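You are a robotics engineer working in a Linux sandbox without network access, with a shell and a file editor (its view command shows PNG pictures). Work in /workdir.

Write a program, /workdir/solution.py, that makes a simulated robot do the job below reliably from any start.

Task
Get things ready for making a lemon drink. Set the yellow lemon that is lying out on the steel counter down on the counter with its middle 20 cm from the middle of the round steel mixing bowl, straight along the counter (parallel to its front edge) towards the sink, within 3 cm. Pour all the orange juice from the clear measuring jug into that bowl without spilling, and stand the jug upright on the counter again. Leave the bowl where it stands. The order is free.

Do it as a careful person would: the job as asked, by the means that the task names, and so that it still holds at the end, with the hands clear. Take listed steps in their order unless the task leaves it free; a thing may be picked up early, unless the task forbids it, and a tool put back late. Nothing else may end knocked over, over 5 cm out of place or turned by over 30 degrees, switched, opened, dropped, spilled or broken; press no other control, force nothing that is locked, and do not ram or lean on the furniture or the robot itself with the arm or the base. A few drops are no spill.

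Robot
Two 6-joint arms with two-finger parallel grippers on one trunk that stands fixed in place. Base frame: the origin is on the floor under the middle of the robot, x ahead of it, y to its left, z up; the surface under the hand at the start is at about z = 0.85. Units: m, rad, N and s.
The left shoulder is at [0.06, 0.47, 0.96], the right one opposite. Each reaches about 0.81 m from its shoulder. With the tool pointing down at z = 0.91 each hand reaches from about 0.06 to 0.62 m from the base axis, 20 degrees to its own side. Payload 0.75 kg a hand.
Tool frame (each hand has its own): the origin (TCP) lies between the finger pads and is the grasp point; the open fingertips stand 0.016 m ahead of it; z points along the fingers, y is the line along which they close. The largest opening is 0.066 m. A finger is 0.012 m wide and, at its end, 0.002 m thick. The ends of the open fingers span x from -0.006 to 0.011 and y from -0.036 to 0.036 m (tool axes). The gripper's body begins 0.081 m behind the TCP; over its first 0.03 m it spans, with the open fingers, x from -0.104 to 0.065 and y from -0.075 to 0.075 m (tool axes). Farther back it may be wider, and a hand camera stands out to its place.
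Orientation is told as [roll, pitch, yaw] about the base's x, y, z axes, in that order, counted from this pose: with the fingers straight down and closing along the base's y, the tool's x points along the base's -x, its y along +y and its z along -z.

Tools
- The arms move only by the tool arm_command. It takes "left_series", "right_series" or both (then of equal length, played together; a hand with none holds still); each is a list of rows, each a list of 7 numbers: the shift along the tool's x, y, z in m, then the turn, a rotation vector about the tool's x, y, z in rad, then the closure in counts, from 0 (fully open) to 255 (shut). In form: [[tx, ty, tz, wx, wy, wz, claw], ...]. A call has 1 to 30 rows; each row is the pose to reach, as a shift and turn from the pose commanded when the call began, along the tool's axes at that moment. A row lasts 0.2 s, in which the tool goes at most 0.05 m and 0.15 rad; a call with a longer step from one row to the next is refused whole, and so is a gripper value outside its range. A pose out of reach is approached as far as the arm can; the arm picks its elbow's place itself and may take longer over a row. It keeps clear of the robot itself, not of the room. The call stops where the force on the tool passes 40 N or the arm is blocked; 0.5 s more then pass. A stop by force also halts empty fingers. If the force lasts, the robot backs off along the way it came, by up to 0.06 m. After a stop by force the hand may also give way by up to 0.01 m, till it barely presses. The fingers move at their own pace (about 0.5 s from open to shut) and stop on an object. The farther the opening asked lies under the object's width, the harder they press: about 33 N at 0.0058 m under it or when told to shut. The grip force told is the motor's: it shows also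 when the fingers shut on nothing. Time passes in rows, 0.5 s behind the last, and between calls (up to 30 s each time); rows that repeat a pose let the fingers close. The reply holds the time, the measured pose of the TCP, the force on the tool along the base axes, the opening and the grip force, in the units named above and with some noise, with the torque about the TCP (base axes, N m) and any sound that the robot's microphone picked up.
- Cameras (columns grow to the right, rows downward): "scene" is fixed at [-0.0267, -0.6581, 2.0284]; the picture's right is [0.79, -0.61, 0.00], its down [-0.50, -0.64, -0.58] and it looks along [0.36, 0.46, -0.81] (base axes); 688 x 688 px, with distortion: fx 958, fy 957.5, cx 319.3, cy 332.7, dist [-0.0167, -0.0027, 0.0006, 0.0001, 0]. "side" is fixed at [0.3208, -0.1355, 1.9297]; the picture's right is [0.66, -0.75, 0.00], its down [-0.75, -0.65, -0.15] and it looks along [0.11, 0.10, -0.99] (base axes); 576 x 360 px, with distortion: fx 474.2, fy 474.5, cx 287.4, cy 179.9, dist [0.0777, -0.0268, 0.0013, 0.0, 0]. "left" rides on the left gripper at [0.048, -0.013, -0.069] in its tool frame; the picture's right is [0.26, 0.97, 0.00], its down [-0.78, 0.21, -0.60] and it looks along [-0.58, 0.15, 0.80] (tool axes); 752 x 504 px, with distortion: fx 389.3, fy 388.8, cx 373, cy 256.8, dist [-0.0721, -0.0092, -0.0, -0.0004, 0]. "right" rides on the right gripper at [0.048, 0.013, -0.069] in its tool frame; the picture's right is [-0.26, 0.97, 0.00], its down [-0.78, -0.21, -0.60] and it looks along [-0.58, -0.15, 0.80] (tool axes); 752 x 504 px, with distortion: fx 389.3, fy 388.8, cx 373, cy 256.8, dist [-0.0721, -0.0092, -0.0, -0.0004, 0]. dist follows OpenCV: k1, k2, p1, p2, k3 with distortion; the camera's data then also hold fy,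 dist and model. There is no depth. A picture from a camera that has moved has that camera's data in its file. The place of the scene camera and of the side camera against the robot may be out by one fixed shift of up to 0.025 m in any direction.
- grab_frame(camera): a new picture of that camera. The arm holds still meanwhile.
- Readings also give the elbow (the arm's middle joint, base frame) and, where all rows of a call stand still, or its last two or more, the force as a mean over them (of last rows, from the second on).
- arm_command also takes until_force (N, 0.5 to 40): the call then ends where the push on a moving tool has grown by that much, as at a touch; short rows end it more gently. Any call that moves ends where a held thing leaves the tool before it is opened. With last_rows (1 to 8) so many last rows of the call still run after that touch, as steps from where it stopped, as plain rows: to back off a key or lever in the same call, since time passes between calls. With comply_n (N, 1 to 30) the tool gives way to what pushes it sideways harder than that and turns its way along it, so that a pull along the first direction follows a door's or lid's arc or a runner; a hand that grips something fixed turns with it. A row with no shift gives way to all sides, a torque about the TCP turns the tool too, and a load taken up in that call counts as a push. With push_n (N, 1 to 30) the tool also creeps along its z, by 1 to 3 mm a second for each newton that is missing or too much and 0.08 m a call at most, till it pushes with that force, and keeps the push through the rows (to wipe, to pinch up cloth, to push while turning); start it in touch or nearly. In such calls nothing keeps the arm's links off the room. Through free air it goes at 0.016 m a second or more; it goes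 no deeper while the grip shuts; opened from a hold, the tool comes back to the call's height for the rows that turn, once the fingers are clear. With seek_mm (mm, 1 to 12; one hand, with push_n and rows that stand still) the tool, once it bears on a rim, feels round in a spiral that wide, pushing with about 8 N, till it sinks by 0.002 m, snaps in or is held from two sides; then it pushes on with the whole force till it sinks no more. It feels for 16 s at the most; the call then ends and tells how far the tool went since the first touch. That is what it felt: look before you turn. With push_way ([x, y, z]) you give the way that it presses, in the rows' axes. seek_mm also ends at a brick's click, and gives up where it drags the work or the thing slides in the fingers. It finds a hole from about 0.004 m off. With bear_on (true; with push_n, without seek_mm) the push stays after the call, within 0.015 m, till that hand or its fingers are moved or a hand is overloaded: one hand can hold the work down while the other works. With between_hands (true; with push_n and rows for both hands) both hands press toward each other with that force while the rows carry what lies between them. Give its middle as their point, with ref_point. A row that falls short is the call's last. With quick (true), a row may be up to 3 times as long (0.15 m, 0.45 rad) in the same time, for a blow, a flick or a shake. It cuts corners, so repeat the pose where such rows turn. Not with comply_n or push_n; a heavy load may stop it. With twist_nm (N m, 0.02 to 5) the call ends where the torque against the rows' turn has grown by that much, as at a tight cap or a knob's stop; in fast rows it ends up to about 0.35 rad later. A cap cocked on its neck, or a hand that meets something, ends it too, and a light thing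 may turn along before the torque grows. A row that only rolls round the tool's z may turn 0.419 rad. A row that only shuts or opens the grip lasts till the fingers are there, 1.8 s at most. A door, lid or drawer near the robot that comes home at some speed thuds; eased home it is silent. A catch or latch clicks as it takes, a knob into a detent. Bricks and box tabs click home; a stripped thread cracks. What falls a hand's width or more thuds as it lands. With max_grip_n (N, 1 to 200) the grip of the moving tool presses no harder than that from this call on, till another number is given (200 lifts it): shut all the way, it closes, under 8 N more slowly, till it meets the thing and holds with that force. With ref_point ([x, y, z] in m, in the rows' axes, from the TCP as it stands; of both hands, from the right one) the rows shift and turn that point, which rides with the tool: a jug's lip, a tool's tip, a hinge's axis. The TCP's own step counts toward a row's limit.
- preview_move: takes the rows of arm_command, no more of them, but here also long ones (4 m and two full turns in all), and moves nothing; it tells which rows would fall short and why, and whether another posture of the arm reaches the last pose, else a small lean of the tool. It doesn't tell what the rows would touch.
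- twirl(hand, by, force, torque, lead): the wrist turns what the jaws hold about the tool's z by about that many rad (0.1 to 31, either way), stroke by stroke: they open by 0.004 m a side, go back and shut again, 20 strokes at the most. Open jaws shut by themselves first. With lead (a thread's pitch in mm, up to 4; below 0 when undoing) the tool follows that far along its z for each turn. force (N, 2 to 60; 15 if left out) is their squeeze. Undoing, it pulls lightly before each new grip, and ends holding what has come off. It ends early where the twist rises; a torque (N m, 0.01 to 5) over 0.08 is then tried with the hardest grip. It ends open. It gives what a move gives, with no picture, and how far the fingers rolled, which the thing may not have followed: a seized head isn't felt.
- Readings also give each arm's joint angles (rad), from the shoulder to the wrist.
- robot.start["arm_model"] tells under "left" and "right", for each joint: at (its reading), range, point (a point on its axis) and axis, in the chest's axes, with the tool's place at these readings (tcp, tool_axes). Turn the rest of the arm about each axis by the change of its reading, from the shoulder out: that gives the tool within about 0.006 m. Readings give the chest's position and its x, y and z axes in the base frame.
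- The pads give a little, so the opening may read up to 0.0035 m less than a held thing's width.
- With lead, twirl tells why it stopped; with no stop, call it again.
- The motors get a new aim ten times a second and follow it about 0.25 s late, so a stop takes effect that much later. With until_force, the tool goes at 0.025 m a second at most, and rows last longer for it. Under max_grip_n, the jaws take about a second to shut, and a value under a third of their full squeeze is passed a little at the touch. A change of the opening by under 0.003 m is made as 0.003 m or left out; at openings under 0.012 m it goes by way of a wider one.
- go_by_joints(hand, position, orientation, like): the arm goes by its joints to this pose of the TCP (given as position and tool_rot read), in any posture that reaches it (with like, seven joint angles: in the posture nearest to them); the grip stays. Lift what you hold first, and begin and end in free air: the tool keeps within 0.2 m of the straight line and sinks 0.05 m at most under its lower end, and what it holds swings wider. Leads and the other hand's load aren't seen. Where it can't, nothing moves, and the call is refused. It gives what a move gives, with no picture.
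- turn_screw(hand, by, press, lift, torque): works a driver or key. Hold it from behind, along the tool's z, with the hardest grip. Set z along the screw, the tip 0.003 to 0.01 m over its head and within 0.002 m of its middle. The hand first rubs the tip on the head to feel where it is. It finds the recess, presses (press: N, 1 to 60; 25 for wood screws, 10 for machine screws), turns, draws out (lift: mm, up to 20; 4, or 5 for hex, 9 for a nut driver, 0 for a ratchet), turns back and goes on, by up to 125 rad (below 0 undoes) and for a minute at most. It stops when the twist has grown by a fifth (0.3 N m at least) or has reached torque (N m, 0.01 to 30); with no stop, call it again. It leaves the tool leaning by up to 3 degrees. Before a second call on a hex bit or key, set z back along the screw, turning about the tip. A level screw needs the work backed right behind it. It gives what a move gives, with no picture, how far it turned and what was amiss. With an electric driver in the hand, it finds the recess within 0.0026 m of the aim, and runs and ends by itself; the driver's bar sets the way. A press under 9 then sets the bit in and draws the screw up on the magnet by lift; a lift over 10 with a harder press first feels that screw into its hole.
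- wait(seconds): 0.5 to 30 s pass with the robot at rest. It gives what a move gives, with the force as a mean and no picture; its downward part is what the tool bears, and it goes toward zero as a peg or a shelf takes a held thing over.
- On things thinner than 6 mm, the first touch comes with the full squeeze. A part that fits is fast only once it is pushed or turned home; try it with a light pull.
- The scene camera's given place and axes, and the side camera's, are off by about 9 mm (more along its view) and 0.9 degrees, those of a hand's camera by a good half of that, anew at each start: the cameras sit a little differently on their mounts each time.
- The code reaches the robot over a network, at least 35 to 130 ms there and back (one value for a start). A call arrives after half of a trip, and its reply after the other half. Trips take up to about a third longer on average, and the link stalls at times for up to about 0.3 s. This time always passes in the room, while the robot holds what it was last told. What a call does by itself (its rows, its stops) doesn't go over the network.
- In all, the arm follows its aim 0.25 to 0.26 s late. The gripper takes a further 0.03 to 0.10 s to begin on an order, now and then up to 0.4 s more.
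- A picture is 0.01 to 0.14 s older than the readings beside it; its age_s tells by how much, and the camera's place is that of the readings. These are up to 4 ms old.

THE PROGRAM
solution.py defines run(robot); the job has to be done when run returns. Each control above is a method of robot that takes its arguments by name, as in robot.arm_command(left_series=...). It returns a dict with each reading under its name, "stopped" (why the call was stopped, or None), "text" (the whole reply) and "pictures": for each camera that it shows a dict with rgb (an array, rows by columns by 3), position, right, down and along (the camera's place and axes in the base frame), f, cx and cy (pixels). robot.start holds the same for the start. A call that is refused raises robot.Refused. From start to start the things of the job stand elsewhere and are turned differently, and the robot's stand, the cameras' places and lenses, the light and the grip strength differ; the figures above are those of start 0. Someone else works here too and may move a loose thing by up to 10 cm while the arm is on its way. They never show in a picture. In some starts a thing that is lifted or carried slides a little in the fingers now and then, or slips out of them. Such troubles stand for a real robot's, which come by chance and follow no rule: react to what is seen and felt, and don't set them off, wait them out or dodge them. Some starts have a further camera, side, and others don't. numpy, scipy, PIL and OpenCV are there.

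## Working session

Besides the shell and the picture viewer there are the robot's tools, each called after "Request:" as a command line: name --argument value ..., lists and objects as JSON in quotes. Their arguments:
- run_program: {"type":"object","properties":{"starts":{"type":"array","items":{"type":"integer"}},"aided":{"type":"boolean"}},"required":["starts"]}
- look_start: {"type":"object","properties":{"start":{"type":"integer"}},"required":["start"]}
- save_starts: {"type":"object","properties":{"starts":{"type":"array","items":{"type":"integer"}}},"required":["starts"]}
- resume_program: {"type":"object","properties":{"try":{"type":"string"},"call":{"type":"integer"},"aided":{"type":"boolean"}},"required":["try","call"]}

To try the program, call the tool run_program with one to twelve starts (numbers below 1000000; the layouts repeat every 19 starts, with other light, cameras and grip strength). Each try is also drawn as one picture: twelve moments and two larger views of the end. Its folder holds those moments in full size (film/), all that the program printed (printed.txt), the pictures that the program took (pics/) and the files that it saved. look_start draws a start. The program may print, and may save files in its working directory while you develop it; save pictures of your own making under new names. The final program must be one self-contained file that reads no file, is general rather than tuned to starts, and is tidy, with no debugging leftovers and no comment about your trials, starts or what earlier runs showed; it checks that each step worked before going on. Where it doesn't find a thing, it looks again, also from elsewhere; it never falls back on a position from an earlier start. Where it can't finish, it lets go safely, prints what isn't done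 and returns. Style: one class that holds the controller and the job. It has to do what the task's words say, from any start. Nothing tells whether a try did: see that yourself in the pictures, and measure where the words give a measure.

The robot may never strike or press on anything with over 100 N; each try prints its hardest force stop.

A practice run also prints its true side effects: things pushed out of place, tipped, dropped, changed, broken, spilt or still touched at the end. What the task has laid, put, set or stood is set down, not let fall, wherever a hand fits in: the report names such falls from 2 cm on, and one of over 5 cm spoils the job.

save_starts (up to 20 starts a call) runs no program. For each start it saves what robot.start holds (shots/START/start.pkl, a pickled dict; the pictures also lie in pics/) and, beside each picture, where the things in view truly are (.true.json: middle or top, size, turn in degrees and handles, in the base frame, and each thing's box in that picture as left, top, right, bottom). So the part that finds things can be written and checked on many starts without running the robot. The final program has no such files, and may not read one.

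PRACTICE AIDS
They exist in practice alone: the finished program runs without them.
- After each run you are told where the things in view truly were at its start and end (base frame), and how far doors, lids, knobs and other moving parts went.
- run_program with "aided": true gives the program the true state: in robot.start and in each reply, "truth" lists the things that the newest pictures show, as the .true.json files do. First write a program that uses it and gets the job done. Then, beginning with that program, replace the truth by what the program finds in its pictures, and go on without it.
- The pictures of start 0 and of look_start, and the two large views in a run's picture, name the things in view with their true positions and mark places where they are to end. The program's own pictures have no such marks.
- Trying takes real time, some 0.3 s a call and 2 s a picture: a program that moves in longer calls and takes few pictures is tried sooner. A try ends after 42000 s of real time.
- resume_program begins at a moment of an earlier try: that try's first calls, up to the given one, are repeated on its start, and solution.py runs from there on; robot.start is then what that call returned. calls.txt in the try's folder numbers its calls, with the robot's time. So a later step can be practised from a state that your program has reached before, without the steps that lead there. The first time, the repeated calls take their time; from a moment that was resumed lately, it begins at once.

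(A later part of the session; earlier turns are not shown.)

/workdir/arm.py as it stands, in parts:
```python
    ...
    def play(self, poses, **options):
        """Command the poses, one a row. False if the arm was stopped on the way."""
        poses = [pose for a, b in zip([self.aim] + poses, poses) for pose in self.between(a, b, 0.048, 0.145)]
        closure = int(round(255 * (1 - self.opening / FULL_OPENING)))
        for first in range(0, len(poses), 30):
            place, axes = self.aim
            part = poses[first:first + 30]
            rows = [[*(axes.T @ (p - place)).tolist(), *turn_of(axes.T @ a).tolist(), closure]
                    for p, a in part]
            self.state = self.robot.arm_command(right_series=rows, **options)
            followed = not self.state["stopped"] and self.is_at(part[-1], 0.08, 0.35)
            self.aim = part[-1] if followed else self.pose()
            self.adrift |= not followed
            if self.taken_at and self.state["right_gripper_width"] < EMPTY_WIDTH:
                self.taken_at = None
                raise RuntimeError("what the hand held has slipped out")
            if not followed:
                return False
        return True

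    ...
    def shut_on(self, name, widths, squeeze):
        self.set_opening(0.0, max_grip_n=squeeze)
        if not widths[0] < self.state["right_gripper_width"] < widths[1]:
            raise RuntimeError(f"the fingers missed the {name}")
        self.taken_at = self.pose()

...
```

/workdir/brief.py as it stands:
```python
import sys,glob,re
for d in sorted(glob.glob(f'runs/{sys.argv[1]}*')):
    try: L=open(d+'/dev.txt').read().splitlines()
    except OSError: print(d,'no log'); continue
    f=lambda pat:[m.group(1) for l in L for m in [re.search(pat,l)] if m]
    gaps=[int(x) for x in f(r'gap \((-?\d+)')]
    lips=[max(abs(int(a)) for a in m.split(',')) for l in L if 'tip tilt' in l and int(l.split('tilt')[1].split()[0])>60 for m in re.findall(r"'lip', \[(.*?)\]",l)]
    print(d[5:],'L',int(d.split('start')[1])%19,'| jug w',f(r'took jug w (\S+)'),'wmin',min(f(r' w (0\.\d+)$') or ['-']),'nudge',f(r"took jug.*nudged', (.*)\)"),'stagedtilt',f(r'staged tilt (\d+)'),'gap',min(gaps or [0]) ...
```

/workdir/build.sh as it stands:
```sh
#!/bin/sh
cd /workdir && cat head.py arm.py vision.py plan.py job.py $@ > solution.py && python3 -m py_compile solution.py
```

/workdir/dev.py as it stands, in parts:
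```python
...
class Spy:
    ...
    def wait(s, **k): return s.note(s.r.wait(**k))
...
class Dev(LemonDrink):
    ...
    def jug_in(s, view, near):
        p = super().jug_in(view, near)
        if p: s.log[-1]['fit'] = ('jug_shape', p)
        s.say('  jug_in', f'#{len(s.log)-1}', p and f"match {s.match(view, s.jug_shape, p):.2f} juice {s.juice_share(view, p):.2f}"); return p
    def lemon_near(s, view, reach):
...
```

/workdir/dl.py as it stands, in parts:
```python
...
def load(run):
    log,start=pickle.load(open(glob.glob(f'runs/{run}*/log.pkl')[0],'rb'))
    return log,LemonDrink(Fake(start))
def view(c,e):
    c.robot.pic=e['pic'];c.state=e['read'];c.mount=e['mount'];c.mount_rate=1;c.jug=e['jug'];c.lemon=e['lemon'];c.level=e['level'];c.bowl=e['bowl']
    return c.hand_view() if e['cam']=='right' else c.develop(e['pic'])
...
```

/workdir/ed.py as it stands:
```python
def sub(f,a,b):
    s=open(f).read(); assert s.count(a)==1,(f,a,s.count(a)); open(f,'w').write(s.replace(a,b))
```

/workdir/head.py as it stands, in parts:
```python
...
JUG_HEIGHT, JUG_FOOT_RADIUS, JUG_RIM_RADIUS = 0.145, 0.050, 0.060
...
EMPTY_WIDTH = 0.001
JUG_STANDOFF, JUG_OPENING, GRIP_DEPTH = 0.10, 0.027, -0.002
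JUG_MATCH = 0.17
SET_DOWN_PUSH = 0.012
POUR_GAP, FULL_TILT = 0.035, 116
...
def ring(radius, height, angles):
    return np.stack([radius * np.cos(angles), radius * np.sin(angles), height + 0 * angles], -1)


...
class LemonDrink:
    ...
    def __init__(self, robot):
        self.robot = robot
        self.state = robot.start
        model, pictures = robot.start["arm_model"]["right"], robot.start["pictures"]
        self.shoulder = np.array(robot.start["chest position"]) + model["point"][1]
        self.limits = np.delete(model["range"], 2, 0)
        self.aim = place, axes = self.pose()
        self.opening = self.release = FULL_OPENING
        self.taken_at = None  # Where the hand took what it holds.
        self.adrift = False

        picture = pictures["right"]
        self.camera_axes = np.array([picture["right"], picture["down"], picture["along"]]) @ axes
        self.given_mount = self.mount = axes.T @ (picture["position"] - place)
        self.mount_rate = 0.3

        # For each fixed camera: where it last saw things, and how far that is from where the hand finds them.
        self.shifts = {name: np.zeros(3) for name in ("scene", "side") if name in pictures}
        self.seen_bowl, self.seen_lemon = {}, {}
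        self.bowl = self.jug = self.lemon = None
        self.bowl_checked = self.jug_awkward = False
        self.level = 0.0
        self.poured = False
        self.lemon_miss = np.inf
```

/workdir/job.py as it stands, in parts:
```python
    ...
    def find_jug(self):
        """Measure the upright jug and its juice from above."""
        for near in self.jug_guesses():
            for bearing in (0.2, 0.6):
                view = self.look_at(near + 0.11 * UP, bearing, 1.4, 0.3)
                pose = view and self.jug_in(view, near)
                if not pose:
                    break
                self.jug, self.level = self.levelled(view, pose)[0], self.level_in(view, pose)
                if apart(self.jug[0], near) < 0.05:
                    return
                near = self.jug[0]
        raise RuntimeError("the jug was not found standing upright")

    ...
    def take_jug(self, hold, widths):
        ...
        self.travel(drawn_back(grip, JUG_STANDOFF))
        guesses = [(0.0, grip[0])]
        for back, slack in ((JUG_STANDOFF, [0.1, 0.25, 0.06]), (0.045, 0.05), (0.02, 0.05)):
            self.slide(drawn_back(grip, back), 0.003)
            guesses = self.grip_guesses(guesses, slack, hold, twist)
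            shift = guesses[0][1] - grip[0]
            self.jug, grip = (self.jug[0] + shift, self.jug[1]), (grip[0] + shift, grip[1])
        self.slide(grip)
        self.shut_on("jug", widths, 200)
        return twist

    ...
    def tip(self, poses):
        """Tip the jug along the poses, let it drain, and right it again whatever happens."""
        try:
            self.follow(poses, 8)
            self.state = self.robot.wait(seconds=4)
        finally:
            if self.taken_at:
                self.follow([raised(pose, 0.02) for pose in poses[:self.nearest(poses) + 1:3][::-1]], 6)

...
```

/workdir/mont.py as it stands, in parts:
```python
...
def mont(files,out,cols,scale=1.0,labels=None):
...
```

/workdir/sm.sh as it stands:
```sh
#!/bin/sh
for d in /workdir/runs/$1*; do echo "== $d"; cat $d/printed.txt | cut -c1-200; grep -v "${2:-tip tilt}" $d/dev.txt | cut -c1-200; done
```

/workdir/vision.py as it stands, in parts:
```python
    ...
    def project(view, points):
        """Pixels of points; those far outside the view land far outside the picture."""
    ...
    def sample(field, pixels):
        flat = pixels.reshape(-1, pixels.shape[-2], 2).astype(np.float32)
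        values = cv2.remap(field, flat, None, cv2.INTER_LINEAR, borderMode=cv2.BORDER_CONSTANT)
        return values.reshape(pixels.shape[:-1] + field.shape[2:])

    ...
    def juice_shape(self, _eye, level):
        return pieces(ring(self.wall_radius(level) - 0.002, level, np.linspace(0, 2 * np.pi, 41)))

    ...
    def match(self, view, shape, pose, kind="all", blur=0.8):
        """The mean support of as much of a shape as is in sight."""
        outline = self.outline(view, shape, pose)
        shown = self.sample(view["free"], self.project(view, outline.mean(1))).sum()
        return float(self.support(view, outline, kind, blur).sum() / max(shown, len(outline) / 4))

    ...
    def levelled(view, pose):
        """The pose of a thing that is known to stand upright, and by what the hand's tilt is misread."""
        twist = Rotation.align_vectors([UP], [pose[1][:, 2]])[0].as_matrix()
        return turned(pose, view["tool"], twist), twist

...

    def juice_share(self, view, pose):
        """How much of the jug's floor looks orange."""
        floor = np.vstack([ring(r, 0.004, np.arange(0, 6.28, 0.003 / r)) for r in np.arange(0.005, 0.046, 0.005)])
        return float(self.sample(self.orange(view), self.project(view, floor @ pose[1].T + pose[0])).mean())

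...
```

```bash
cd /workdir && cp head.py arm.py vision.py plan.py job.py dev.py bak/ && python3 - <<'E'
from ed import sub
sub('head.py','JUG_MATCH = 0.17\n','JUG_MATCH, JUG_SQUEEZE, USUAL_LEVEL = 0.17, 20, 0.03\n')
sub('head.py','0.10, 0.027, -0.002','0.10, 0.027, -0.001')
sub('head.py','        self.poured = False\n','        self.drained = self.poured = False\n')
sub('job.py','self.shut_on("jug", widths, 200)','self.shut_on("jug", widths, JUG_SQUEEZE)')
sub('job.py','''            self.state = self.robot.wait(seconds=4)
''','''            self.state = self.robot.wait(seconds=4)
            self.drained = True
''')
sub('job.py','''                self.jug, self.level = self.levelled(view, pose)[0], self.level_in(view, pose)
''','''                self.jug = self.levelled(view, pose)[0]
                self.level = self.level_in(view, pose) or (0.0 if self.drained else USUAL_LEVEL)
''')
s=open('vision.py').read()
i=s.index('    def juice_share')
s=s[:i]+'''    def juice_share(self, view, pose, level):
        """How much of a surface in the jug looks orange, as far as it shows through the mouth."""
        place, axes = pose
        eye = axes.T @ (view["place"] - place)
        surface = np.vstack([ring(r, level, np.arange(0, 6.28, 0.003 / r)) for r in np.arange(0.004, 0.05, 0.004)])
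        mouth = surface + (eye - surface) * (JUG_HEIGHT - level) / (eye[2] - level)
        shown = np.linalg.norm(mouth[:, :2], axis=1) < JUG_RIM_RADIUS - 0.003
        orange = self.sample(self.orange(view), self.project(view, surface @ axes.T + place))
        return float(orange[shown].sum() / max(shown.sum(), 1))

    def level_in(self, view, pose):
        """The height of the juice in the jug; 0 if none shows."""
        level = max(np.arange(0.004, 0.12, 0.0005), key=lambda level: self.match(
            view, lambda eye: self.juice_shape(eye, level), pose, "colour", 1.2))
        return level if self.juice_share(view, pose, level) > 0.5 else 0.0
'''
open('vision.py','w').write(s)
sub('arm.py','''                raise RuntimeError("what the hand held has slipped out")
''','''                raise RuntimeError("what the hand held has slipped out")
            if self.taken_at and "left the tool" in (self.state["stopped"] or ""):
                raise RuntimeError("what the hand holds has slid too far")
''')
sub('dev.py','juice {s.juice_share(view, p):.2f}','level {s.level_in(view, p):.3f}')
E
./build.sh dev.py && echo ok
```

```text
ok
```

Request:
run_program --starts '[62,66,67,75,39,76,77,78,79,80,81,82]' --aided true

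```text
start 62: the program ran to its end; ended at 207 s after 110 calls; force stops 0; side effects: none; picture: runs/025_start62/film.png
truly, at the start (base frame, m): lemon middle [0.318, 0.014, 0.878], turned 171.0 degrees; steel counter top top [0.625, -0.28, 0.85], turned -90.0 degrees; printed measuring jug middle [0.38, -0.196, 0.922], turned 86.0 degrees; steel mixing bowl middle [0.473, 0.23, 0.912], turned -90.0 degrees; nail brush middle [0.56, -0.35, 0.867], turned -102.0 degrees; dish brush middle [0.57, -0.54, 0.87], turned -86.0 degrees; scouring pad middle [0.6, 0.52, 0.855]
truly, at the end (base frame, m): lemon middle [0.481, 0.034, 0.878], turned -134.0 degrees; steel counter top top [0.625, -0.28, 0.85], turned -90.0 degrees; printed measuring jug middle [0.379, -0.197, 0.922], turned 85.0 degrees; steel mixing bowl middle [0.473, 0.23, 0.912], turned -90.0 degrees; scouring pad middle [0.6, 0.52, 0.855]
truly, parts that move: fridge power switch turns from -9 (shut) to 9 (open) degrees: 9 at the start, 9 to 9 on the way, 9 at the end; fridge thermostat dial turns from -60 (shut) to 60 (open) degrees: 0 at the start, 0 to 0 on the way, 0 at the end; first fridge door turns from 0 (shut) to 105 (open) degrees: 0 at the start, 0 to 0 on the way, 0 at the end; kitchen scale tare button slides from 0 (shut) to 2 (open) mm: -0 at the start, -0 to -0 on the way, -0 at the end

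start 66: the program ran to its end; ended at 194 s after 99 calls; force stops 0; side effects: none; picture: runs/025_start66/film.png
truly, at the start (base frame, m): lemon middle [0.436, -0.022, 0.878], turned -126.0 degrees; steel counter top top [0.675, -0.33, 0.85], turned -90.0 degrees; printed measuring jug middle [0.552, -0.202, 0.922], turned 60.0 degrees; steel mixing bowl middle [0.537, 0.207, 0.912], turned -90.0 degrees; nail brush middle [0.618, -0.4, 0.867], turned -102.0 degrees
truly, at the end (base frame, m): lemon middle [0.536, 0.012, 0.878], turned -137.0 degrees; steel counter top top [0.675, -0.33, 0.85], turned -90.0 degrees; printed measuring jug middle [0.544, -0.197, 0.922], turned 57.0 degrees; steel mixing bowl middle [0.537, 0.207, 0.912], turned -90.0 degrees
truly, parts that move: kitchen scale tare button slides from 0 (shut) to 2 (open) mm: -0 at the start, -0 to -0 on the way, -0 at the end; fridge power switch turns from -9 (shut) to 9 (open) degrees: 9 at the start, 9 to 9 on the way, 9 at the end; fridge thermostat dial turns from -60 (shut) to 60 (open) degrees: 0 at the start, 0 to 0 on the way, 0 at the end; first fridge door turns from 0 (shut) to 105 (open) degrees: 0 at the start, 0 to 0 on the way, 0 at the end

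start 67: the program ran to its end; ended at 195 s after 102 calls; force stops 0; side effects: none; picture: runs/025_start67/film.png
truly, at the start (base frame, m): lemon middle [0.337, -0.041, 0.878], turned -166.0 degrees; steel counter top top [0.625, -0.33, 0.85], turned -90.0 degrees; printed measuring jug middle [0.334, -0.268, 0.922], turned -59.0 degrees; steel mixing bowl middle [0.485, 0.189, 0.912], turned -90.0 degrees; nail brush middle [0.56, -0.4, 0.867], turned -102.0 degrees; dish brush middle [0.57, -0.59, 0.87], turned -86.0 degrees; scouring pad middle [0.6, 0.47, 0.855]
truly, at the end (base frame, m): lemon middle [0.493, -0.01, 0.878], turned -136.0 degrees; steel counter top top [0.625, -0.33, 0.85], turned -90.0 degrees; printed measuring jug middle [0.388, -0.289, 0.922], turned -61.0 degrees; steel mixing bowl middle [0.485, 0.189, 0.912], turned -90.0 degrees; scouring pad middle [0.6, 0.47, 0.855]
truly, parts that move: kitchen scale tare button slides from 0 (shut) to 2 (open) mm: -0 at the start, -0 to -0 on the way, -0 at the end; fridge power switch turns from -9 (shut) to 9 (open) degrees: 9 at the start, 9 to 9 on the way, 9 at the end; fridge thermostat dial turns from -60 (shut) to 60 (open) degrees: 0 at the start, 0 to 0 on the way, 0 at the end; first fridge door turns from 0 (shut) to 105 (open) degrees: 0 at the start, 0 to 0 on the way, 0 at the end

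start 75: the program ran to its end; ended at 186 s after 99 calls; force stops 0; side effects: none; picture: runs/025_start75/film.png
truly, at the start (base frame, m): lemon middle [0.304, -0.05, 0.878], turned -90.0 degrees; steel counter top top [0.625, -0.38, 0.85], turned -90.0 degrees; printed measuring jug middle [0.374, -0.369, 0.922], turned 93.0 degrees; steel mixing bowl middle [0.465, 0.17, 0.912], turned -90.0 degrees; scouring pad middle [0.6, 0.42, 0.855]
truly, at the end (base frame, m): lemon middle [0.465, -0.02, 0.878], turned -132.0 degrees; steel counter top top [0.625, -0.38, 0.85], turned -90.0 degrees; printed measuring jug middle [0.38, -0.376, 0.922], turned 97.0 degrees; steel mixing bowl middle [0.465, 0.17, 0.912], turned -90.0 degrees; scouring pad middle [0.6, 0.42, 0.855]
truly, parts that move: kitchen scale tare button slides from 0 (shut) to 2 (open) mm: -0 at the start, -0 to -0 on the way, -0 at the end; first fridge door turns from 0 (shut) to 105 (open) degrees: 0 at the start, 0 to 0 on the way, 0 at the end

start 39: the program ran to its end; ended at 192 s after 101 calls; force stops 0; side effects: none; picture: runs/025_start39/film.png
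truly, at the start (base frame, m): lemon middle [0.314, -0.042, 0.878], turned -102.0 degrees; steel counter top top [0.625, -0.33, 0.85], turned -90.0 degrees; printed measuring jug middle [0.323, -0.283, 0.922], turned 72.0 degrees; steel mixing bowl middle [0.471, 0.209, 0.912], turned -90.0 degrees; nail brush middle [0.543, -0.4, 0.867], turned -102.0 degrees; dish brush middle [0.553, -0.59, 0.87], turned -86.0 degrees; scouring pad middle [0.6, 0.47, 0.855]
truly, at the end (base frame, m): lemon middle [0.474, 0.004, 0.878], turned -137.0 degrees; steel counter top top [0.625, -0.33, 0.85], turned -90.0 degrees; printed measuring jug middle [0.321, -0.28, 0.922], turned 69.0 degrees; steel mixing bowl middle [0.471, 0.209, 0.912], turned -90.0 degrees; scouring pad middle [0.6, 0.47, 0.855]
truly, parts that move: kitchen scale tare button slides from 0 (shut) to 2 (open) mm: -0 at the start, -0 to -0 on the way, -0 at the end; fridge power switch turns from -9 (shut) to 9 (open) degrees: 9 at the start, 9 to 9 on the way, 9 at the end; fridge thermostat dial turns from -60 (shut) to 60 (open) degrees: 0 at the start, 0 to 0 on the way, 0 at the end; first fridge door turns from 0 (shut) to 105 (open) degrees: 0 at the start, 0 to 0 on the way, 0 at the end

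start 76: the program ran to its end; ended at 206 s after 112 calls; force stops 0; side effects: none; picture: runs/025_start76/film.png
truly, at the start (base frame, m): lemon middle [0.372, -0.073, 0.878], turned -173.0 degrees; steel counter top top [0.625, -0.38, 0.85], turned -90.0 degrees; printed measuring jug middle [0.512, -0.251, 0.922], turned -142.0 degrees; steel mixing bowl middle [0.486, 0.18, 0.912], turned -90.0 degrees; nail brush middle [0.56, -0.45, 0.867], turned -102.0 degrees; scouring pad middle [0.6, 0.42, 0.855]; dish brush middle [0.57, -0.64, 0.87], turned -86.0 degrees
truly, at the end (base frame, m): lemon middle [0.487, -0.017, 0.878], turned -138.0 degrees; steel counter top top [0.625, -0.38, 0.85], turned -90.0 degrees; printed measuring jug middle [0.515, -0.244, 0.922], turned -145.0 degrees; steel mixing bowl middle [0.486, 0.18, 0.912], turned -90.0 degrees; scouring pad middle [0.6, 0.42, 0.855]
truly, parts that move: kitchen scale tare button slides from 0 (shut) to 2 (open) mm: -0 at the start, -0 to -0 on the way, -0 at the end; fridge power switch turns from -9 (shut) to 9 (open) degrees: 9 at the start, 9 to 9 on the way, 9 at the end; fridge thermostat dial turns from -60 (shut) to 60 (open) degrees: 0 at the start, 0 to 0 on the way, 0 at the end; first fridge door turns from 0 (shut) to 105 (open) degrees: 0 at the start, 0 to 0 on the way, 0 at the end

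start 77: the program ran to its end; ended at 190 s after 100 calls; force stops 0; side effects: none; picture: runs/025_start77/film.png
truly, at the start (base frame, m): lemon middle [0.314, -0.042, 0.878], turned -102.0 degrees; steel counter top top [0.625, -0.33, 0.85], turned -90.0 degrees; printed measuring jug middle [0.323, -0.283, 0.922], turned 72.0 degrees; steel mixing bowl middle [0.471, 0.209, 0.912], turned -90.0 degrees; nail brush middle [0.543, -0.4, 0.867], turned -102.0 degrees; dish brush middle [0.553, -0.59, 0.87], turned -86.0 degrees; scouring pad middle [0.6, 0.47, 0.855]
truly, at the end (base frame, m): lemon middle [0.479, 0.006, 0.878], turned -134.0 degrees; steel counter top top [0.625, -0.33, 0.85], turned -90.0 degrees; printed measuring jug middle [0.318, -0.282, 0.922], turned 69.0 degrees; steel mixing bowl middle [0.471, 0.209, 0.912], turned -90.0 degrees; scouring pad middle [0.6, 0.47, 0.855]
truly, parts that move: kitchen scale tare button slides from 0 (shut) to 2 (open) mm: -0 at the start, -0 to -0 on the way, -0 at the end; fridge power switch turns from -9 (shut) to 9 (open) degrees: 9 at the start, 9 to 9 on the way, 9 at the end; fridge thermostat dial turns from -60 (shut) to 60 (open) degrees: 0 at the start, 0 to 0 on the way, 0 at the end; first fridge door turns from 0 (shut) to 105 (open) degrees: 0 at the start, 0 to 0 on the way, 0 at the end

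start 78: the program ran to its end; ended at 296 s after 146 calls; force stops 0; side effects: none; picture: runs/025_start78/film.png
truly, at the start (base frame, m): lemon middle [0.369, -0.124, 0.878], turned -46.0 degrees; steel counter top top [0.625, -0.43, 0.85], turned -90.0 degrees; printed measuring jug middle [0.345, -0.326, 0.922], turned 50.0 degrees; steel mixing bowl middle [0.487, 0.105, 0.912], turned -90.0 degrees; scouring pad middle [0.6, 0.37, 0.855]
truly, at the end (base frame, m): lemon middle [0.49, -0.101, 0.878], turned 45.0 degrees; steel counter top top [0.625, -0.43, 0.85], turned -90.0 degrees; printed measuring jug middle [0.327, -0.321, 0.922], turned 46.0 degrees; steel mixing bowl middle [0.487, 0.105, 0.912], turned -90.0 degrees; scouring pad middle [0.6, 0.37, 0.855]
truly, parts that move: first fridge door turns from 0 (shut) to 105 (open) degrees: 0 at the start, 0 to 0 on the way, 0 at the end; kitchen scale tare button slides from 0 (shut) to 2 (open) mm: -0 at the start, -0 to -0 on the way, -0 at the end
   STOP 75.1 stopped in row 11 (right hand): the held thing left the tool; the commanded pose is now the measured one clock: 75.1 left_position: [0.3003, 0.47, 1.1581] left_tool_rot: [-0.002, 0.007, 0.002] left_ft_force: [-0.3, -0.3, -0.1] left_wrist_torque: [0.03, 0.02, 0.04] left_gripper_width: 0.066 left_grasp_force: 0.1 left_joint angles: [-0.002, -0.337, 0.0, 1.587, 0.002, 1.901, 0.0] left_elbow: [0.0169, 0.47
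pour_juice: what the hand holds has slid too far

start 79: the program ran to its end; ended at 191 s after 101 calls; force stops 0; side effects: none; picture: runs/025_start79/film.png
truly, at the start (base frame, m): lemon middle [0.329, -0.076, 0.878], turned -178.0 degrees; steel counter top top [0.625, -0.38, 0.85], turned -90.0 degrees; printed measuring jug middle [0.454, -0.226, 0.922], turned -79.0 degrees; steel mixing bowl middle [0.473, 0.159, 0.912], turned -90.0 degrees; nail brush middle [0.56, -0.45, 0.867], turned -102.0 degrees; scouring pad middle [0.6, 0.42, 0.855]; dish brush middle [0.57, -0.64, 0.87], turned -86.0 degrees
truly, at the end (base frame, m): lemon middle [0.468, -0.038, 0.878], turned -120.0 degrees; steel counter top top [0.625, -0.38, 0.85], turned -90.0 degrees; printed measuring jug middle [0.462, -0.25, 0.922], turned -81.0 degrees; steel mixing bowl middle [0.473, 0.159, 0.912], turned -90.0 degrees; scouring pad middle [0.6, 0.42, 0.855]
truly, parts that move: kitchen scale tare button slides from 0 (shut) to 2 (open) mm: -0 at the start, -0 to -0 on the way, -0 at the end; fridge power switch turns from -9 (shut) to 9 (open) degrees: 9 at the start, 9 to 9 on the way, 9 at the end; fridge thermostat dial turns from -60 (shut) to 60 (open) degrees: 0 at the start, 0 to 0 on the way, 0 at the end; first fridge door turns from 0 (shut) to 105 (open) degrees: 0 at the start, 0 to 0 on the way, 0 at the end

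start 80: the program ran to its end; ended at 196 s after 110 calls; force stops 0; side effects: none; picture: runs/025_start80/film.png
truly, at the start (base frame, m): lemon middle [0.32, -0.1, 0.878], turned -90.0 degrees; steel counter top top [0.625, -0.43, 0.85], turned -90.0 degrees; printed measuring jug middle [0.368, -0.459, 0.922], turned 10.0 degrees; steel mixing bowl middle [0.461, 0.087, 0.912], turned -90.0 degrees; scouring pad middle [0.6, 0.37, 0.855]
truly, at the end (base frame, m): lemon middle [0.462, -0.109, 0.878], turned -101.0 degrees; steel counter top top [0.625, -0.43, 0.85], turned -90.0 degrees; printed measuring jug middle [0.368, -0.458, 0.922], turned 11.0 degrees; steel mixing bowl middle [0.461, 0.087, 0.912], turned -90.0 degrees; scouring pad middle [0.6, 0.37, 0.855]
truly, parts that move: kitchen scale tare button slides from 0 (shut) to 2 (open) mm: -0 at the start, -0 to -0 on the way, -0 at the end

start 81: the program ran to its end; ended at 204 s after 109 calls; force stops 0; side effects: none; picture: runs/025_start81/film.png
truly, at the start (base frame, m): lemon middle [0.318, 0.014, 0.878], turned 171.0 degrees; steel counter top top [0.625, -0.28, 0.85], turned -90.0 degrees; printed measuring jug middle [0.38, -0.196, 0.922], turned 86.0 degrees; steel mixing bowl middle [0.473, 0.23, 0.912], turned -90.0 degrees; nail brush middle [0.56, -0.35, 0.867], turned -102.0 degrees; dish brush middle [0.57, -0.54, 0.87], turned -86.0 degrees; scouring pad middle [0.6, 0.52, 0.855]
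truly, at the end (base frame, m): lemon middle [0.478, 0.031, 0.878], turned -132.0 degrees; steel counter top top [0.625, -0.28, 0.85], turned -90.0 degrees; printed measuring jug middle [0.379, -0.199, 0.922], turned 89.0 degrees; steel mixing bowl middle [0.473, 0.23, 0.912], turned -90.0 degrees; scouring pad middle [0.6, 0.52, 0.855]
truly, parts that move: fridge power switch turns from -9 (shut) to 9 (open) degrees: 9 at the start, 9 to 9 on the way, 9 at the end; fridge thermostat dial turns from -60 (shut) to 60 (open) degrees: 0 at the start, 0 to 0 on the way, 0 at the end; first fridge door turns from 0 (shut) to 105 (open) degrees: 0 at the start, 0 to 0 on the way, 0 at the end; kitchen scale tare button slides from 0 (shut) to 2 (open) mm: -0 at the start, -0 to -0 on the way, -0 at the end

start 82: the program ran to its end; ended at 195 s after 101 calls; force stops 0; side effects: none; picture: runs/025_start82/film.png
truly, at the start (base frame, m): lemon middle [0.406, -0.094, 0.878], turned -123.0 degrees; steel counter top top [0.675, -0.38, 0.85], turned -90.0 degrees; printed measuring jug middle [0.439, -0.298, 0.922], turned 58.0 degrees; steel mixing bowl middle [0.506, 0.194, 0.912], turned -90.0 degrees; nail brush middle [0.61, -0.45, 0.867], turned -102.0 degrees
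truly, at the end (base frame, m): lemon middle [0.515, 0.001, 0.878], turned -135.0 degrees; steel counter top top [0.675, -0.38, 0.85], turned -90.0 degrees; printed measuring jug middle [0.439, -0.301, 0.922], turned 60.0 degrees; steel mixing bowl middle [0.506, 0.194, 0.912], turned -90.0 degrees
truly, parts that move: fridge power switch turns from -9 (shut) to 9 (open) degrees: 9 at the start, 9 to 9 on the way, 9 at the end; fridge thermostat dial turns from -60 (shut) to 60 (open) degrees: 0 at the start, 0 to 0 on the way, 0 at the end; first fridge door turns from 0 (shut) to 105 (open) degrees: 0 at the start, 0 to 0 on the way, 0 at the end; kitchen scale tare button slides from 0 (shut) to 2 (open) mm: -0 at the start, -0 to -0 on the way, -0 at the end
```

```bash
cd /workdir && python3 brief.py 025 && sh sm.sh 025_start78 XXXX && cat runs/025_start78/w.txt
```

```text
025_start39 L 1 | jug w ['0.0084'] wmin 0.0061 nudge ['[1, 1, 0], 0'] stagedtilt ['14'] gap 50 lip 39 downtilt ['3'] | rates 0.34 0.29 | lem ['[2, 0, 1]'] ['[3, -5]'] [] ['fmax 31 cpu 61']
025_start62 L 5 | jug w ['0.009'] wmin 0.0083 nudge ['[0, 0, 0], 0'] stagedtilt ['11'] gap 43 lip 60 downtilt ['7'] | rates 0.31 0.27 | lem ['[0, -1, 0]'] ['[8, 4]'] [] ['fmax 35 cpu 59']
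025_start66 L 9 | jug w ['0.009'] wmin 0.0061 nudge ['[1, 1, 1], 0'] stagedtilt ['10'] gap 46 lip 48 downtilt ['8'] | rates 0.31 0.3 | lem ['[0, 2, 1]'] ['[-1, 5]'] [] ['fmax 36 cpu 59']
025_start67 L 10 | jug w ['0.0096'] wmin 0.0094 nudge ['[-1, 2, 1], 0'] stagedtilt ['8'] gap 34 lip 26 downtilt ['4'] | rates 0.25 0.28 | lem ['[1, 1, 1]'] ['[8, 1]'] [] ['fmax 34 cpu 52']
025_start75 L 18 | jug w ['0.0095'] wmin 0.0094 nudge ['[8, 0, 1], 0'] stagedtilt ['10'] gap 35 lip 42 downtilt ['6'] | rates 0.27 0.29 | lem ['[1, 0, 0]'] ['[0, 10]'] [] ['fmax 31 cpu 59']
025_start76 L 0 | jug w ['0.0095'] wmin 0.0095 nudge ['[0, 0, 0], 0'] stagedtilt ['2'] gap 36 lip 22 downtilt ['4'] | rates 0.23 0.29 | lem ['[0, -1, 1]'] ['[1, 3]'] [] ['fmax 34 cpu 54']
025_start77 L 1 | jug w ['0.0097'] wmin 0.009 nudge ['[1, 2, 0], 0'] stagedtilt ['13'] gap 51 lip 35 downtilt ['2'] | rates 0.34 0.26 | lem ['[3, 0, 1]'] ['[8, -3]'] [] ['fmax 34 cpu 58']
025_start78 L 2 | jug w ['0.0085', '0.0088'] wmin 0.0055 nudge ['[0, 0, 1], 0', '[1, 1, 0], 0'] stagedtilt ['8'] gap 33 lip 23 downtilt ['2', '10'] | rates 0.29 0.29 | lem ['[0, 0, 1]'] ['[3, -6]'] ['FAILED pour_juice', 'REGAIN [ 70.  18. 105. -61.  94. 127.]'] ['fmax 28 cpu 94']
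025_start79 L 3 | jug w ['0.0097'] wmin 0.0094 nudge ['[0, 0, 1], 0'] stagedtilt ['10'] gap 49 lip 50 downtilt ['3'] | rates 0.30 0.25 | lem ['[0, 0, 1]'] ['[-5, 3]'] [] ['fmax 34 cpu 51']
025_start80 L 4 | jug w ['0.0091'] wmin 0.0086 nudge ['[-2, -1, 0], 0'] stagedtilt ['8'] gap 39 lip 21 downtilt ['0'] | rates 0.31 0.22 | lem ['[0, 1, 0]'] ['[1, 4]'] [] ['fmax 30 cpu 58']
025_start81 L 5 | jug w ['0.009'] wmin 0.0081 nudge ['[1, 1, 1], 1'] stagedtilt ['11'] gap 45 lip 61 downtilt ['2'] | rates 0.32 0.27 | lem ['[0, -1, 1]'] ['[5, 1]'] [] ['fmax 33 cpu 59']
025_start82 L 6 | jug w ['0.0096'] wmin 0.0091 nudge ['[0, 0, 0], 0'] stagedtilt ['6'] gap 30 lip 51 downtilt ['2'] | rates 0.23 0.27 | lem ['[1, 0, 0]'] ['[9, 7]'] [] ['fmax 32 cpu 55']
== /workdir/runs/025_start78
   STOP 75.1 stopped in row 11 (right hand): the held thing left the tool; the commanded pose is now the measured one clock: 75.1 left_position: [0.3003, 0.47, 1.1581] left_tool_rot: [-0.002, 0.007, 0
pour_juice: what the hand holds has slid too far
[4]   track bowl_shape #0 rate 0.36 shift [27, -33, -3] rot [-0.9  0.4 -0.6]
[4] bowl [0.496 0.101 0.85 ] mount [0, 4, -1] 0.58 shifts {'scene': [32, -24, 0], 'side': [27, -32, 0]} ('err', [9, -4])
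[13]   jug_in #1 match 0.45 level 0.029
[13] jug [ 0.343 -0.345  0.85 ] 48 level 0.029 ('err', [6, -8, 1], -2)
[19]   track filled_jug_shape #2 rate 0.35 shift [7, 7, 8] rot [-0.1 -3.2  1.7]
[31]   track filled #3 rate 0.31 shift(tool) [-2, 8, 2] n 11
[46]   track filled #4 rate 0.34 shift(tool) [-1, 0, -1] n 9
[59]   track filled #5 rate 0.32 shift(tool) [1, 0, -3] n 7
[70]   pre-shut jug [0, 0, 0] 0 handle in read tool [8, -7, 4]
[72] took jug w 0.0085 q [-68.  81. 132.] dip 25 twist [0.  3.2 0. ] ('nudged', [0, 0, 1], 0)
[75] FAILED pour_juice
[82]   down printed measuring jug [0.343, -0.322, 0.924] tilt 2 foot 0.847 trail [-1, -1, 0]
[87]   free [([0.369, -0.124, 0.878], -46.0, 0), ([0.34, -0.324, 0.922], 46.0, 0)]
[87] REGAIN [ 70.  18. 105. -61.  94. 127.]
[96] regained [ -9. -21.  76.   1. 116.  -8.] [-1, 2, 4]
[96] lemon [ 0.383 -0.128  0.879] miss {'scene': [-110, -30], 'side': [-116, -29]} ('true miss', [-118, -29], 'tilt', 0)
[96] take lemon bearing -48 dip 65
[107]   lemon_near #10 ([-5, 0, 3], 128, 0.38)
[110]   lemon_near #11 ([-1, 2, 0], 130, 0.35)
[114]   lemon_near #12 ([-1, 0, -2], 129, 0.29)
[119] took lemon w 0.0525 15.6 ('nudged', [0, 0, 1], 'tcp-lemon', [6, -1, 2])
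[135]   down lemon [0.491, -0.101, 0.879] tilt 2 foot 0.848 trail [-3, -1, 0]
[140]   free [([0.49, -0.101, 0.878], 45.0, 0), ([0.34, -0.324, 0.922], 46.0, 0)]
[146] lemon [ 0.494 -0.097  0.879] miss {'scene': [7, 0], 'side': [4, -2]} ('true miss', [3, -6], 'tilt', 0)
[150]   jug_in #17 match 0.45 level 0.029
[150] jug [ 0.337 -0.34   0.85 ] 44 level 0.029 ('err', [6, -7, 0], -2)
[156]   track filled_jug_shape #18 rate 0.33 shift [6, 5, 8] rot [-0.2 -3.4  2.2]
[169]   track filled #19 rate 0.29 shift(tool) [-1, 7, 1] n 10
[182]   track filled #20 rate 0.34 shift(tool) [-1, 0, -2] n 8
[192]   track filled #21 rate 0.31 shift(tool) [1, 0, -1] n 12
[199]   pre-shut jug [0, 0, 0] 0 handle in read tool [6, -9, 5]
[202] took jug w 0.0088 q [-66.  84. 133.] dip 25 twist [0.1 3.4 0. ] ('nudged', [1, 1, 0], 0)
[213]    staged tilt 8 read 1 centre true-read [-7, -10, -13] gap (39, 'lipz', 177, 'lip', [-97, -114]) trail [-5, -2, 35] F 11 w 0.009
[213] tip span 0.57 bowl [0.488 0.104 0.85 ]
[223]    tip tilt 57 read 50 centre true-read [-9, -6, -5] gap (47, 'lipz', 99, 'lip', [-26, 10]) trail [2, -5, 17] F 2 w 0.0088
[230]    tip tilt 79 read 74 centre true-read [-6, -6, 1] gap (33, 'lipz', 37, 'lip', [-22, 11]) trail [-7, -12, 44] F 28 w 0.0085
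[237]    tip tilt 103 read 99 centre true-read [-2, -7, 4] gap (78, 'lipz', 40, 'lip', [-23, 9]) trail [-5, -8, 29] F 20 w 0.008
[255]    tip tilt 94 read 96 centre true-read [3, -12, 3] gap (72, 'lipz', 45, 'lip', [-8, -6]) trail [-11, -9, 47] F 11 w 0.008
[261]    tip tilt 39 read 38 centre true-read [-6, -12, -4] gap (48, 'lipz', 148, 'lip', [-31, -12]) trail [-8, -12, 39] F 28 w 0.0055
[262] stand shift [0, 0, 0] 0
[279]   down printed measuring jug [0.334, -0.314, 0.928] tilt 10 foot 0.839 trail [-2, -3, 0]
[284]   free [([0.49, -0.101, 0.878], 45.0, 0), ([0.327, -0.321, 0.922], 46.0, 0)]
[289]   jug_in #34 match 0.43 level 0.000
[289] jug [ 0.323 -0.338  0.849] 43 level 0.0 ('err', [5, -7, 0], -3)
[293] lemon [ 0.494 -0.097  0.879] miss {'scene': [7, 0], 'side': [4, -1]} ('true miss', [3, -6], 'tilt', 0)
[296] END fmax 28 cpu 94
4:66.0 13:66.0 19:66.0 27:27.0 31:27.0 31:27.0 46:27.0 55:27.0 56:27.0 57:27.0 58:27.0 59:27.0 67:27.0 68:27.0 69:27.0 70:27.0 72:8.5 75:9.5 76:9.5 78:9.5 81:8.8 82:8.8 84:26.7 86:26.7 87:65.8 93:65.8 96:65.8 105:65.8 106:65.8 107:65.8 109:65.8 110:65.8 112:65.8 113:65.8 114:65.8 116:65.8 117:65.8 119:52.5 120:52.2 121:52.2 125:52.2 129:52.2 130:52.2 131:52.2 134:52.0 135:52.0 137:66.0 139:66.0 140:66.0 146:66.0 150:66.0 156:66.0 165:27.0 169:27.0 182:27.0 192:27.0 199:27.0 202:8.8 205:9.0 206:9.0 210:9.0 213:9.0 216:9.0 218:9.0 221:8.8 223:8.8 225:8.8 228:8.5 230:8.5 232:8.3 235:8.0 237:8.0 240:8.0 242:8.0 243:8.0 248:8.0 249:8.0 250:8.0 251:8.0 252:8.0 253:8.0 255:8.0 257:8.0 258:5.5 261:5.5 262:5.5 268:5.0 272:5.0 275:5.0 278:7.5 279:7.3 281:27.2 283:27.2 284:66.0 289:66.0 293:66.0 296:66.0 
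```

```bash
cd /workdir && cat > t28.py <<'E'
from dl import *
import sys
ims=[];labs=[]
for run in sys.argv[1:]:
    log,c=load(run)
    es=[e for e in log if e['tag'] in('shut','inhand','inhand2','down') and e['read']['right_gripper_width']<.02][-4:]
    for e in es: ims.append(e['pic']['rgb']);labs.append(f"{run} {e['tag']} w{e['read']['right_gripper_width']*1000:.1f} t{e['truth']['printed measuring jug']['tilt']}")
mont(ims,'v/ih.png',4,.6,labs)
E
python3 t28.py 025_start39 025_start66 025_start78 025_start76; cat runs/025_start66/w.txt; echo; cat runs/025_start39/w.txt
```

```text
7:66.0 16:66.0 22:66.0 30:27.0 33:27.0 46:27.0 47:27.0 56:27.0 64:27.0 66:9.0 68:9.2 69:9.2 73:9.2 76:9.2 79:9.2 82:9.2 84:9.1 86:9.0 88:8.9 90:8.9 92:8.9 95:8.6 97:8.6 99:8.6 102:8.6 104:8.6 109:8.6 110:8.6 111:8.6 112:8.6 114:8.6 116:6.1 118:6.1 120:6.1 122:5.6 128:4.7 132:4.0 134:4.0 136:4.2 137:4.2 139:27.2 141:27.2 143:66.0 147:66.0 152:66.0 161:66.0 163:66.0 164:66.0 166:66.0 168:66.0 170:52.6 172:52.6 173:52.6 175:52.6 177:52.6 179:52.4 180:52.3 182:66.0 184:66.0 185:66.0 191:66.0 194:66.0 
7:66.1 16:66.1 22:66.1 30:27.0 33:27.0 47:27.0 56:27.0 64:27.0 66:8.4 70:8.7 71:8.7 74:8.4 78:8.4 82:8.4 84:8.4 86:6.1 88:6.1 90:6.1 93:6.1 95:6.1 97:6.1 99:6.1 101:6.1 104:6.1 109:6.1 110:6.1 111:6.1 112:6.1 112:6.1 114:6.1 116:6.1 118:6.1 119:6.1 122:6.1 127:6.1 131:6.1 134:6.1 136:6.8 137:6.1 139:27.4 140:27.4 142:66.1 146:66.1 150:66.1 158:66.1 160:66.1 161:66.1 162:66.1 163:66.1 165:66.1 166:66.1 168:66.1 170:52.4 171:52.4 172:52.4 175:52.4 176:52.4 178:52.1 179:52.1 181:65.7 183:65.7 184:65.7 189:65.7 192:65.7 
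```

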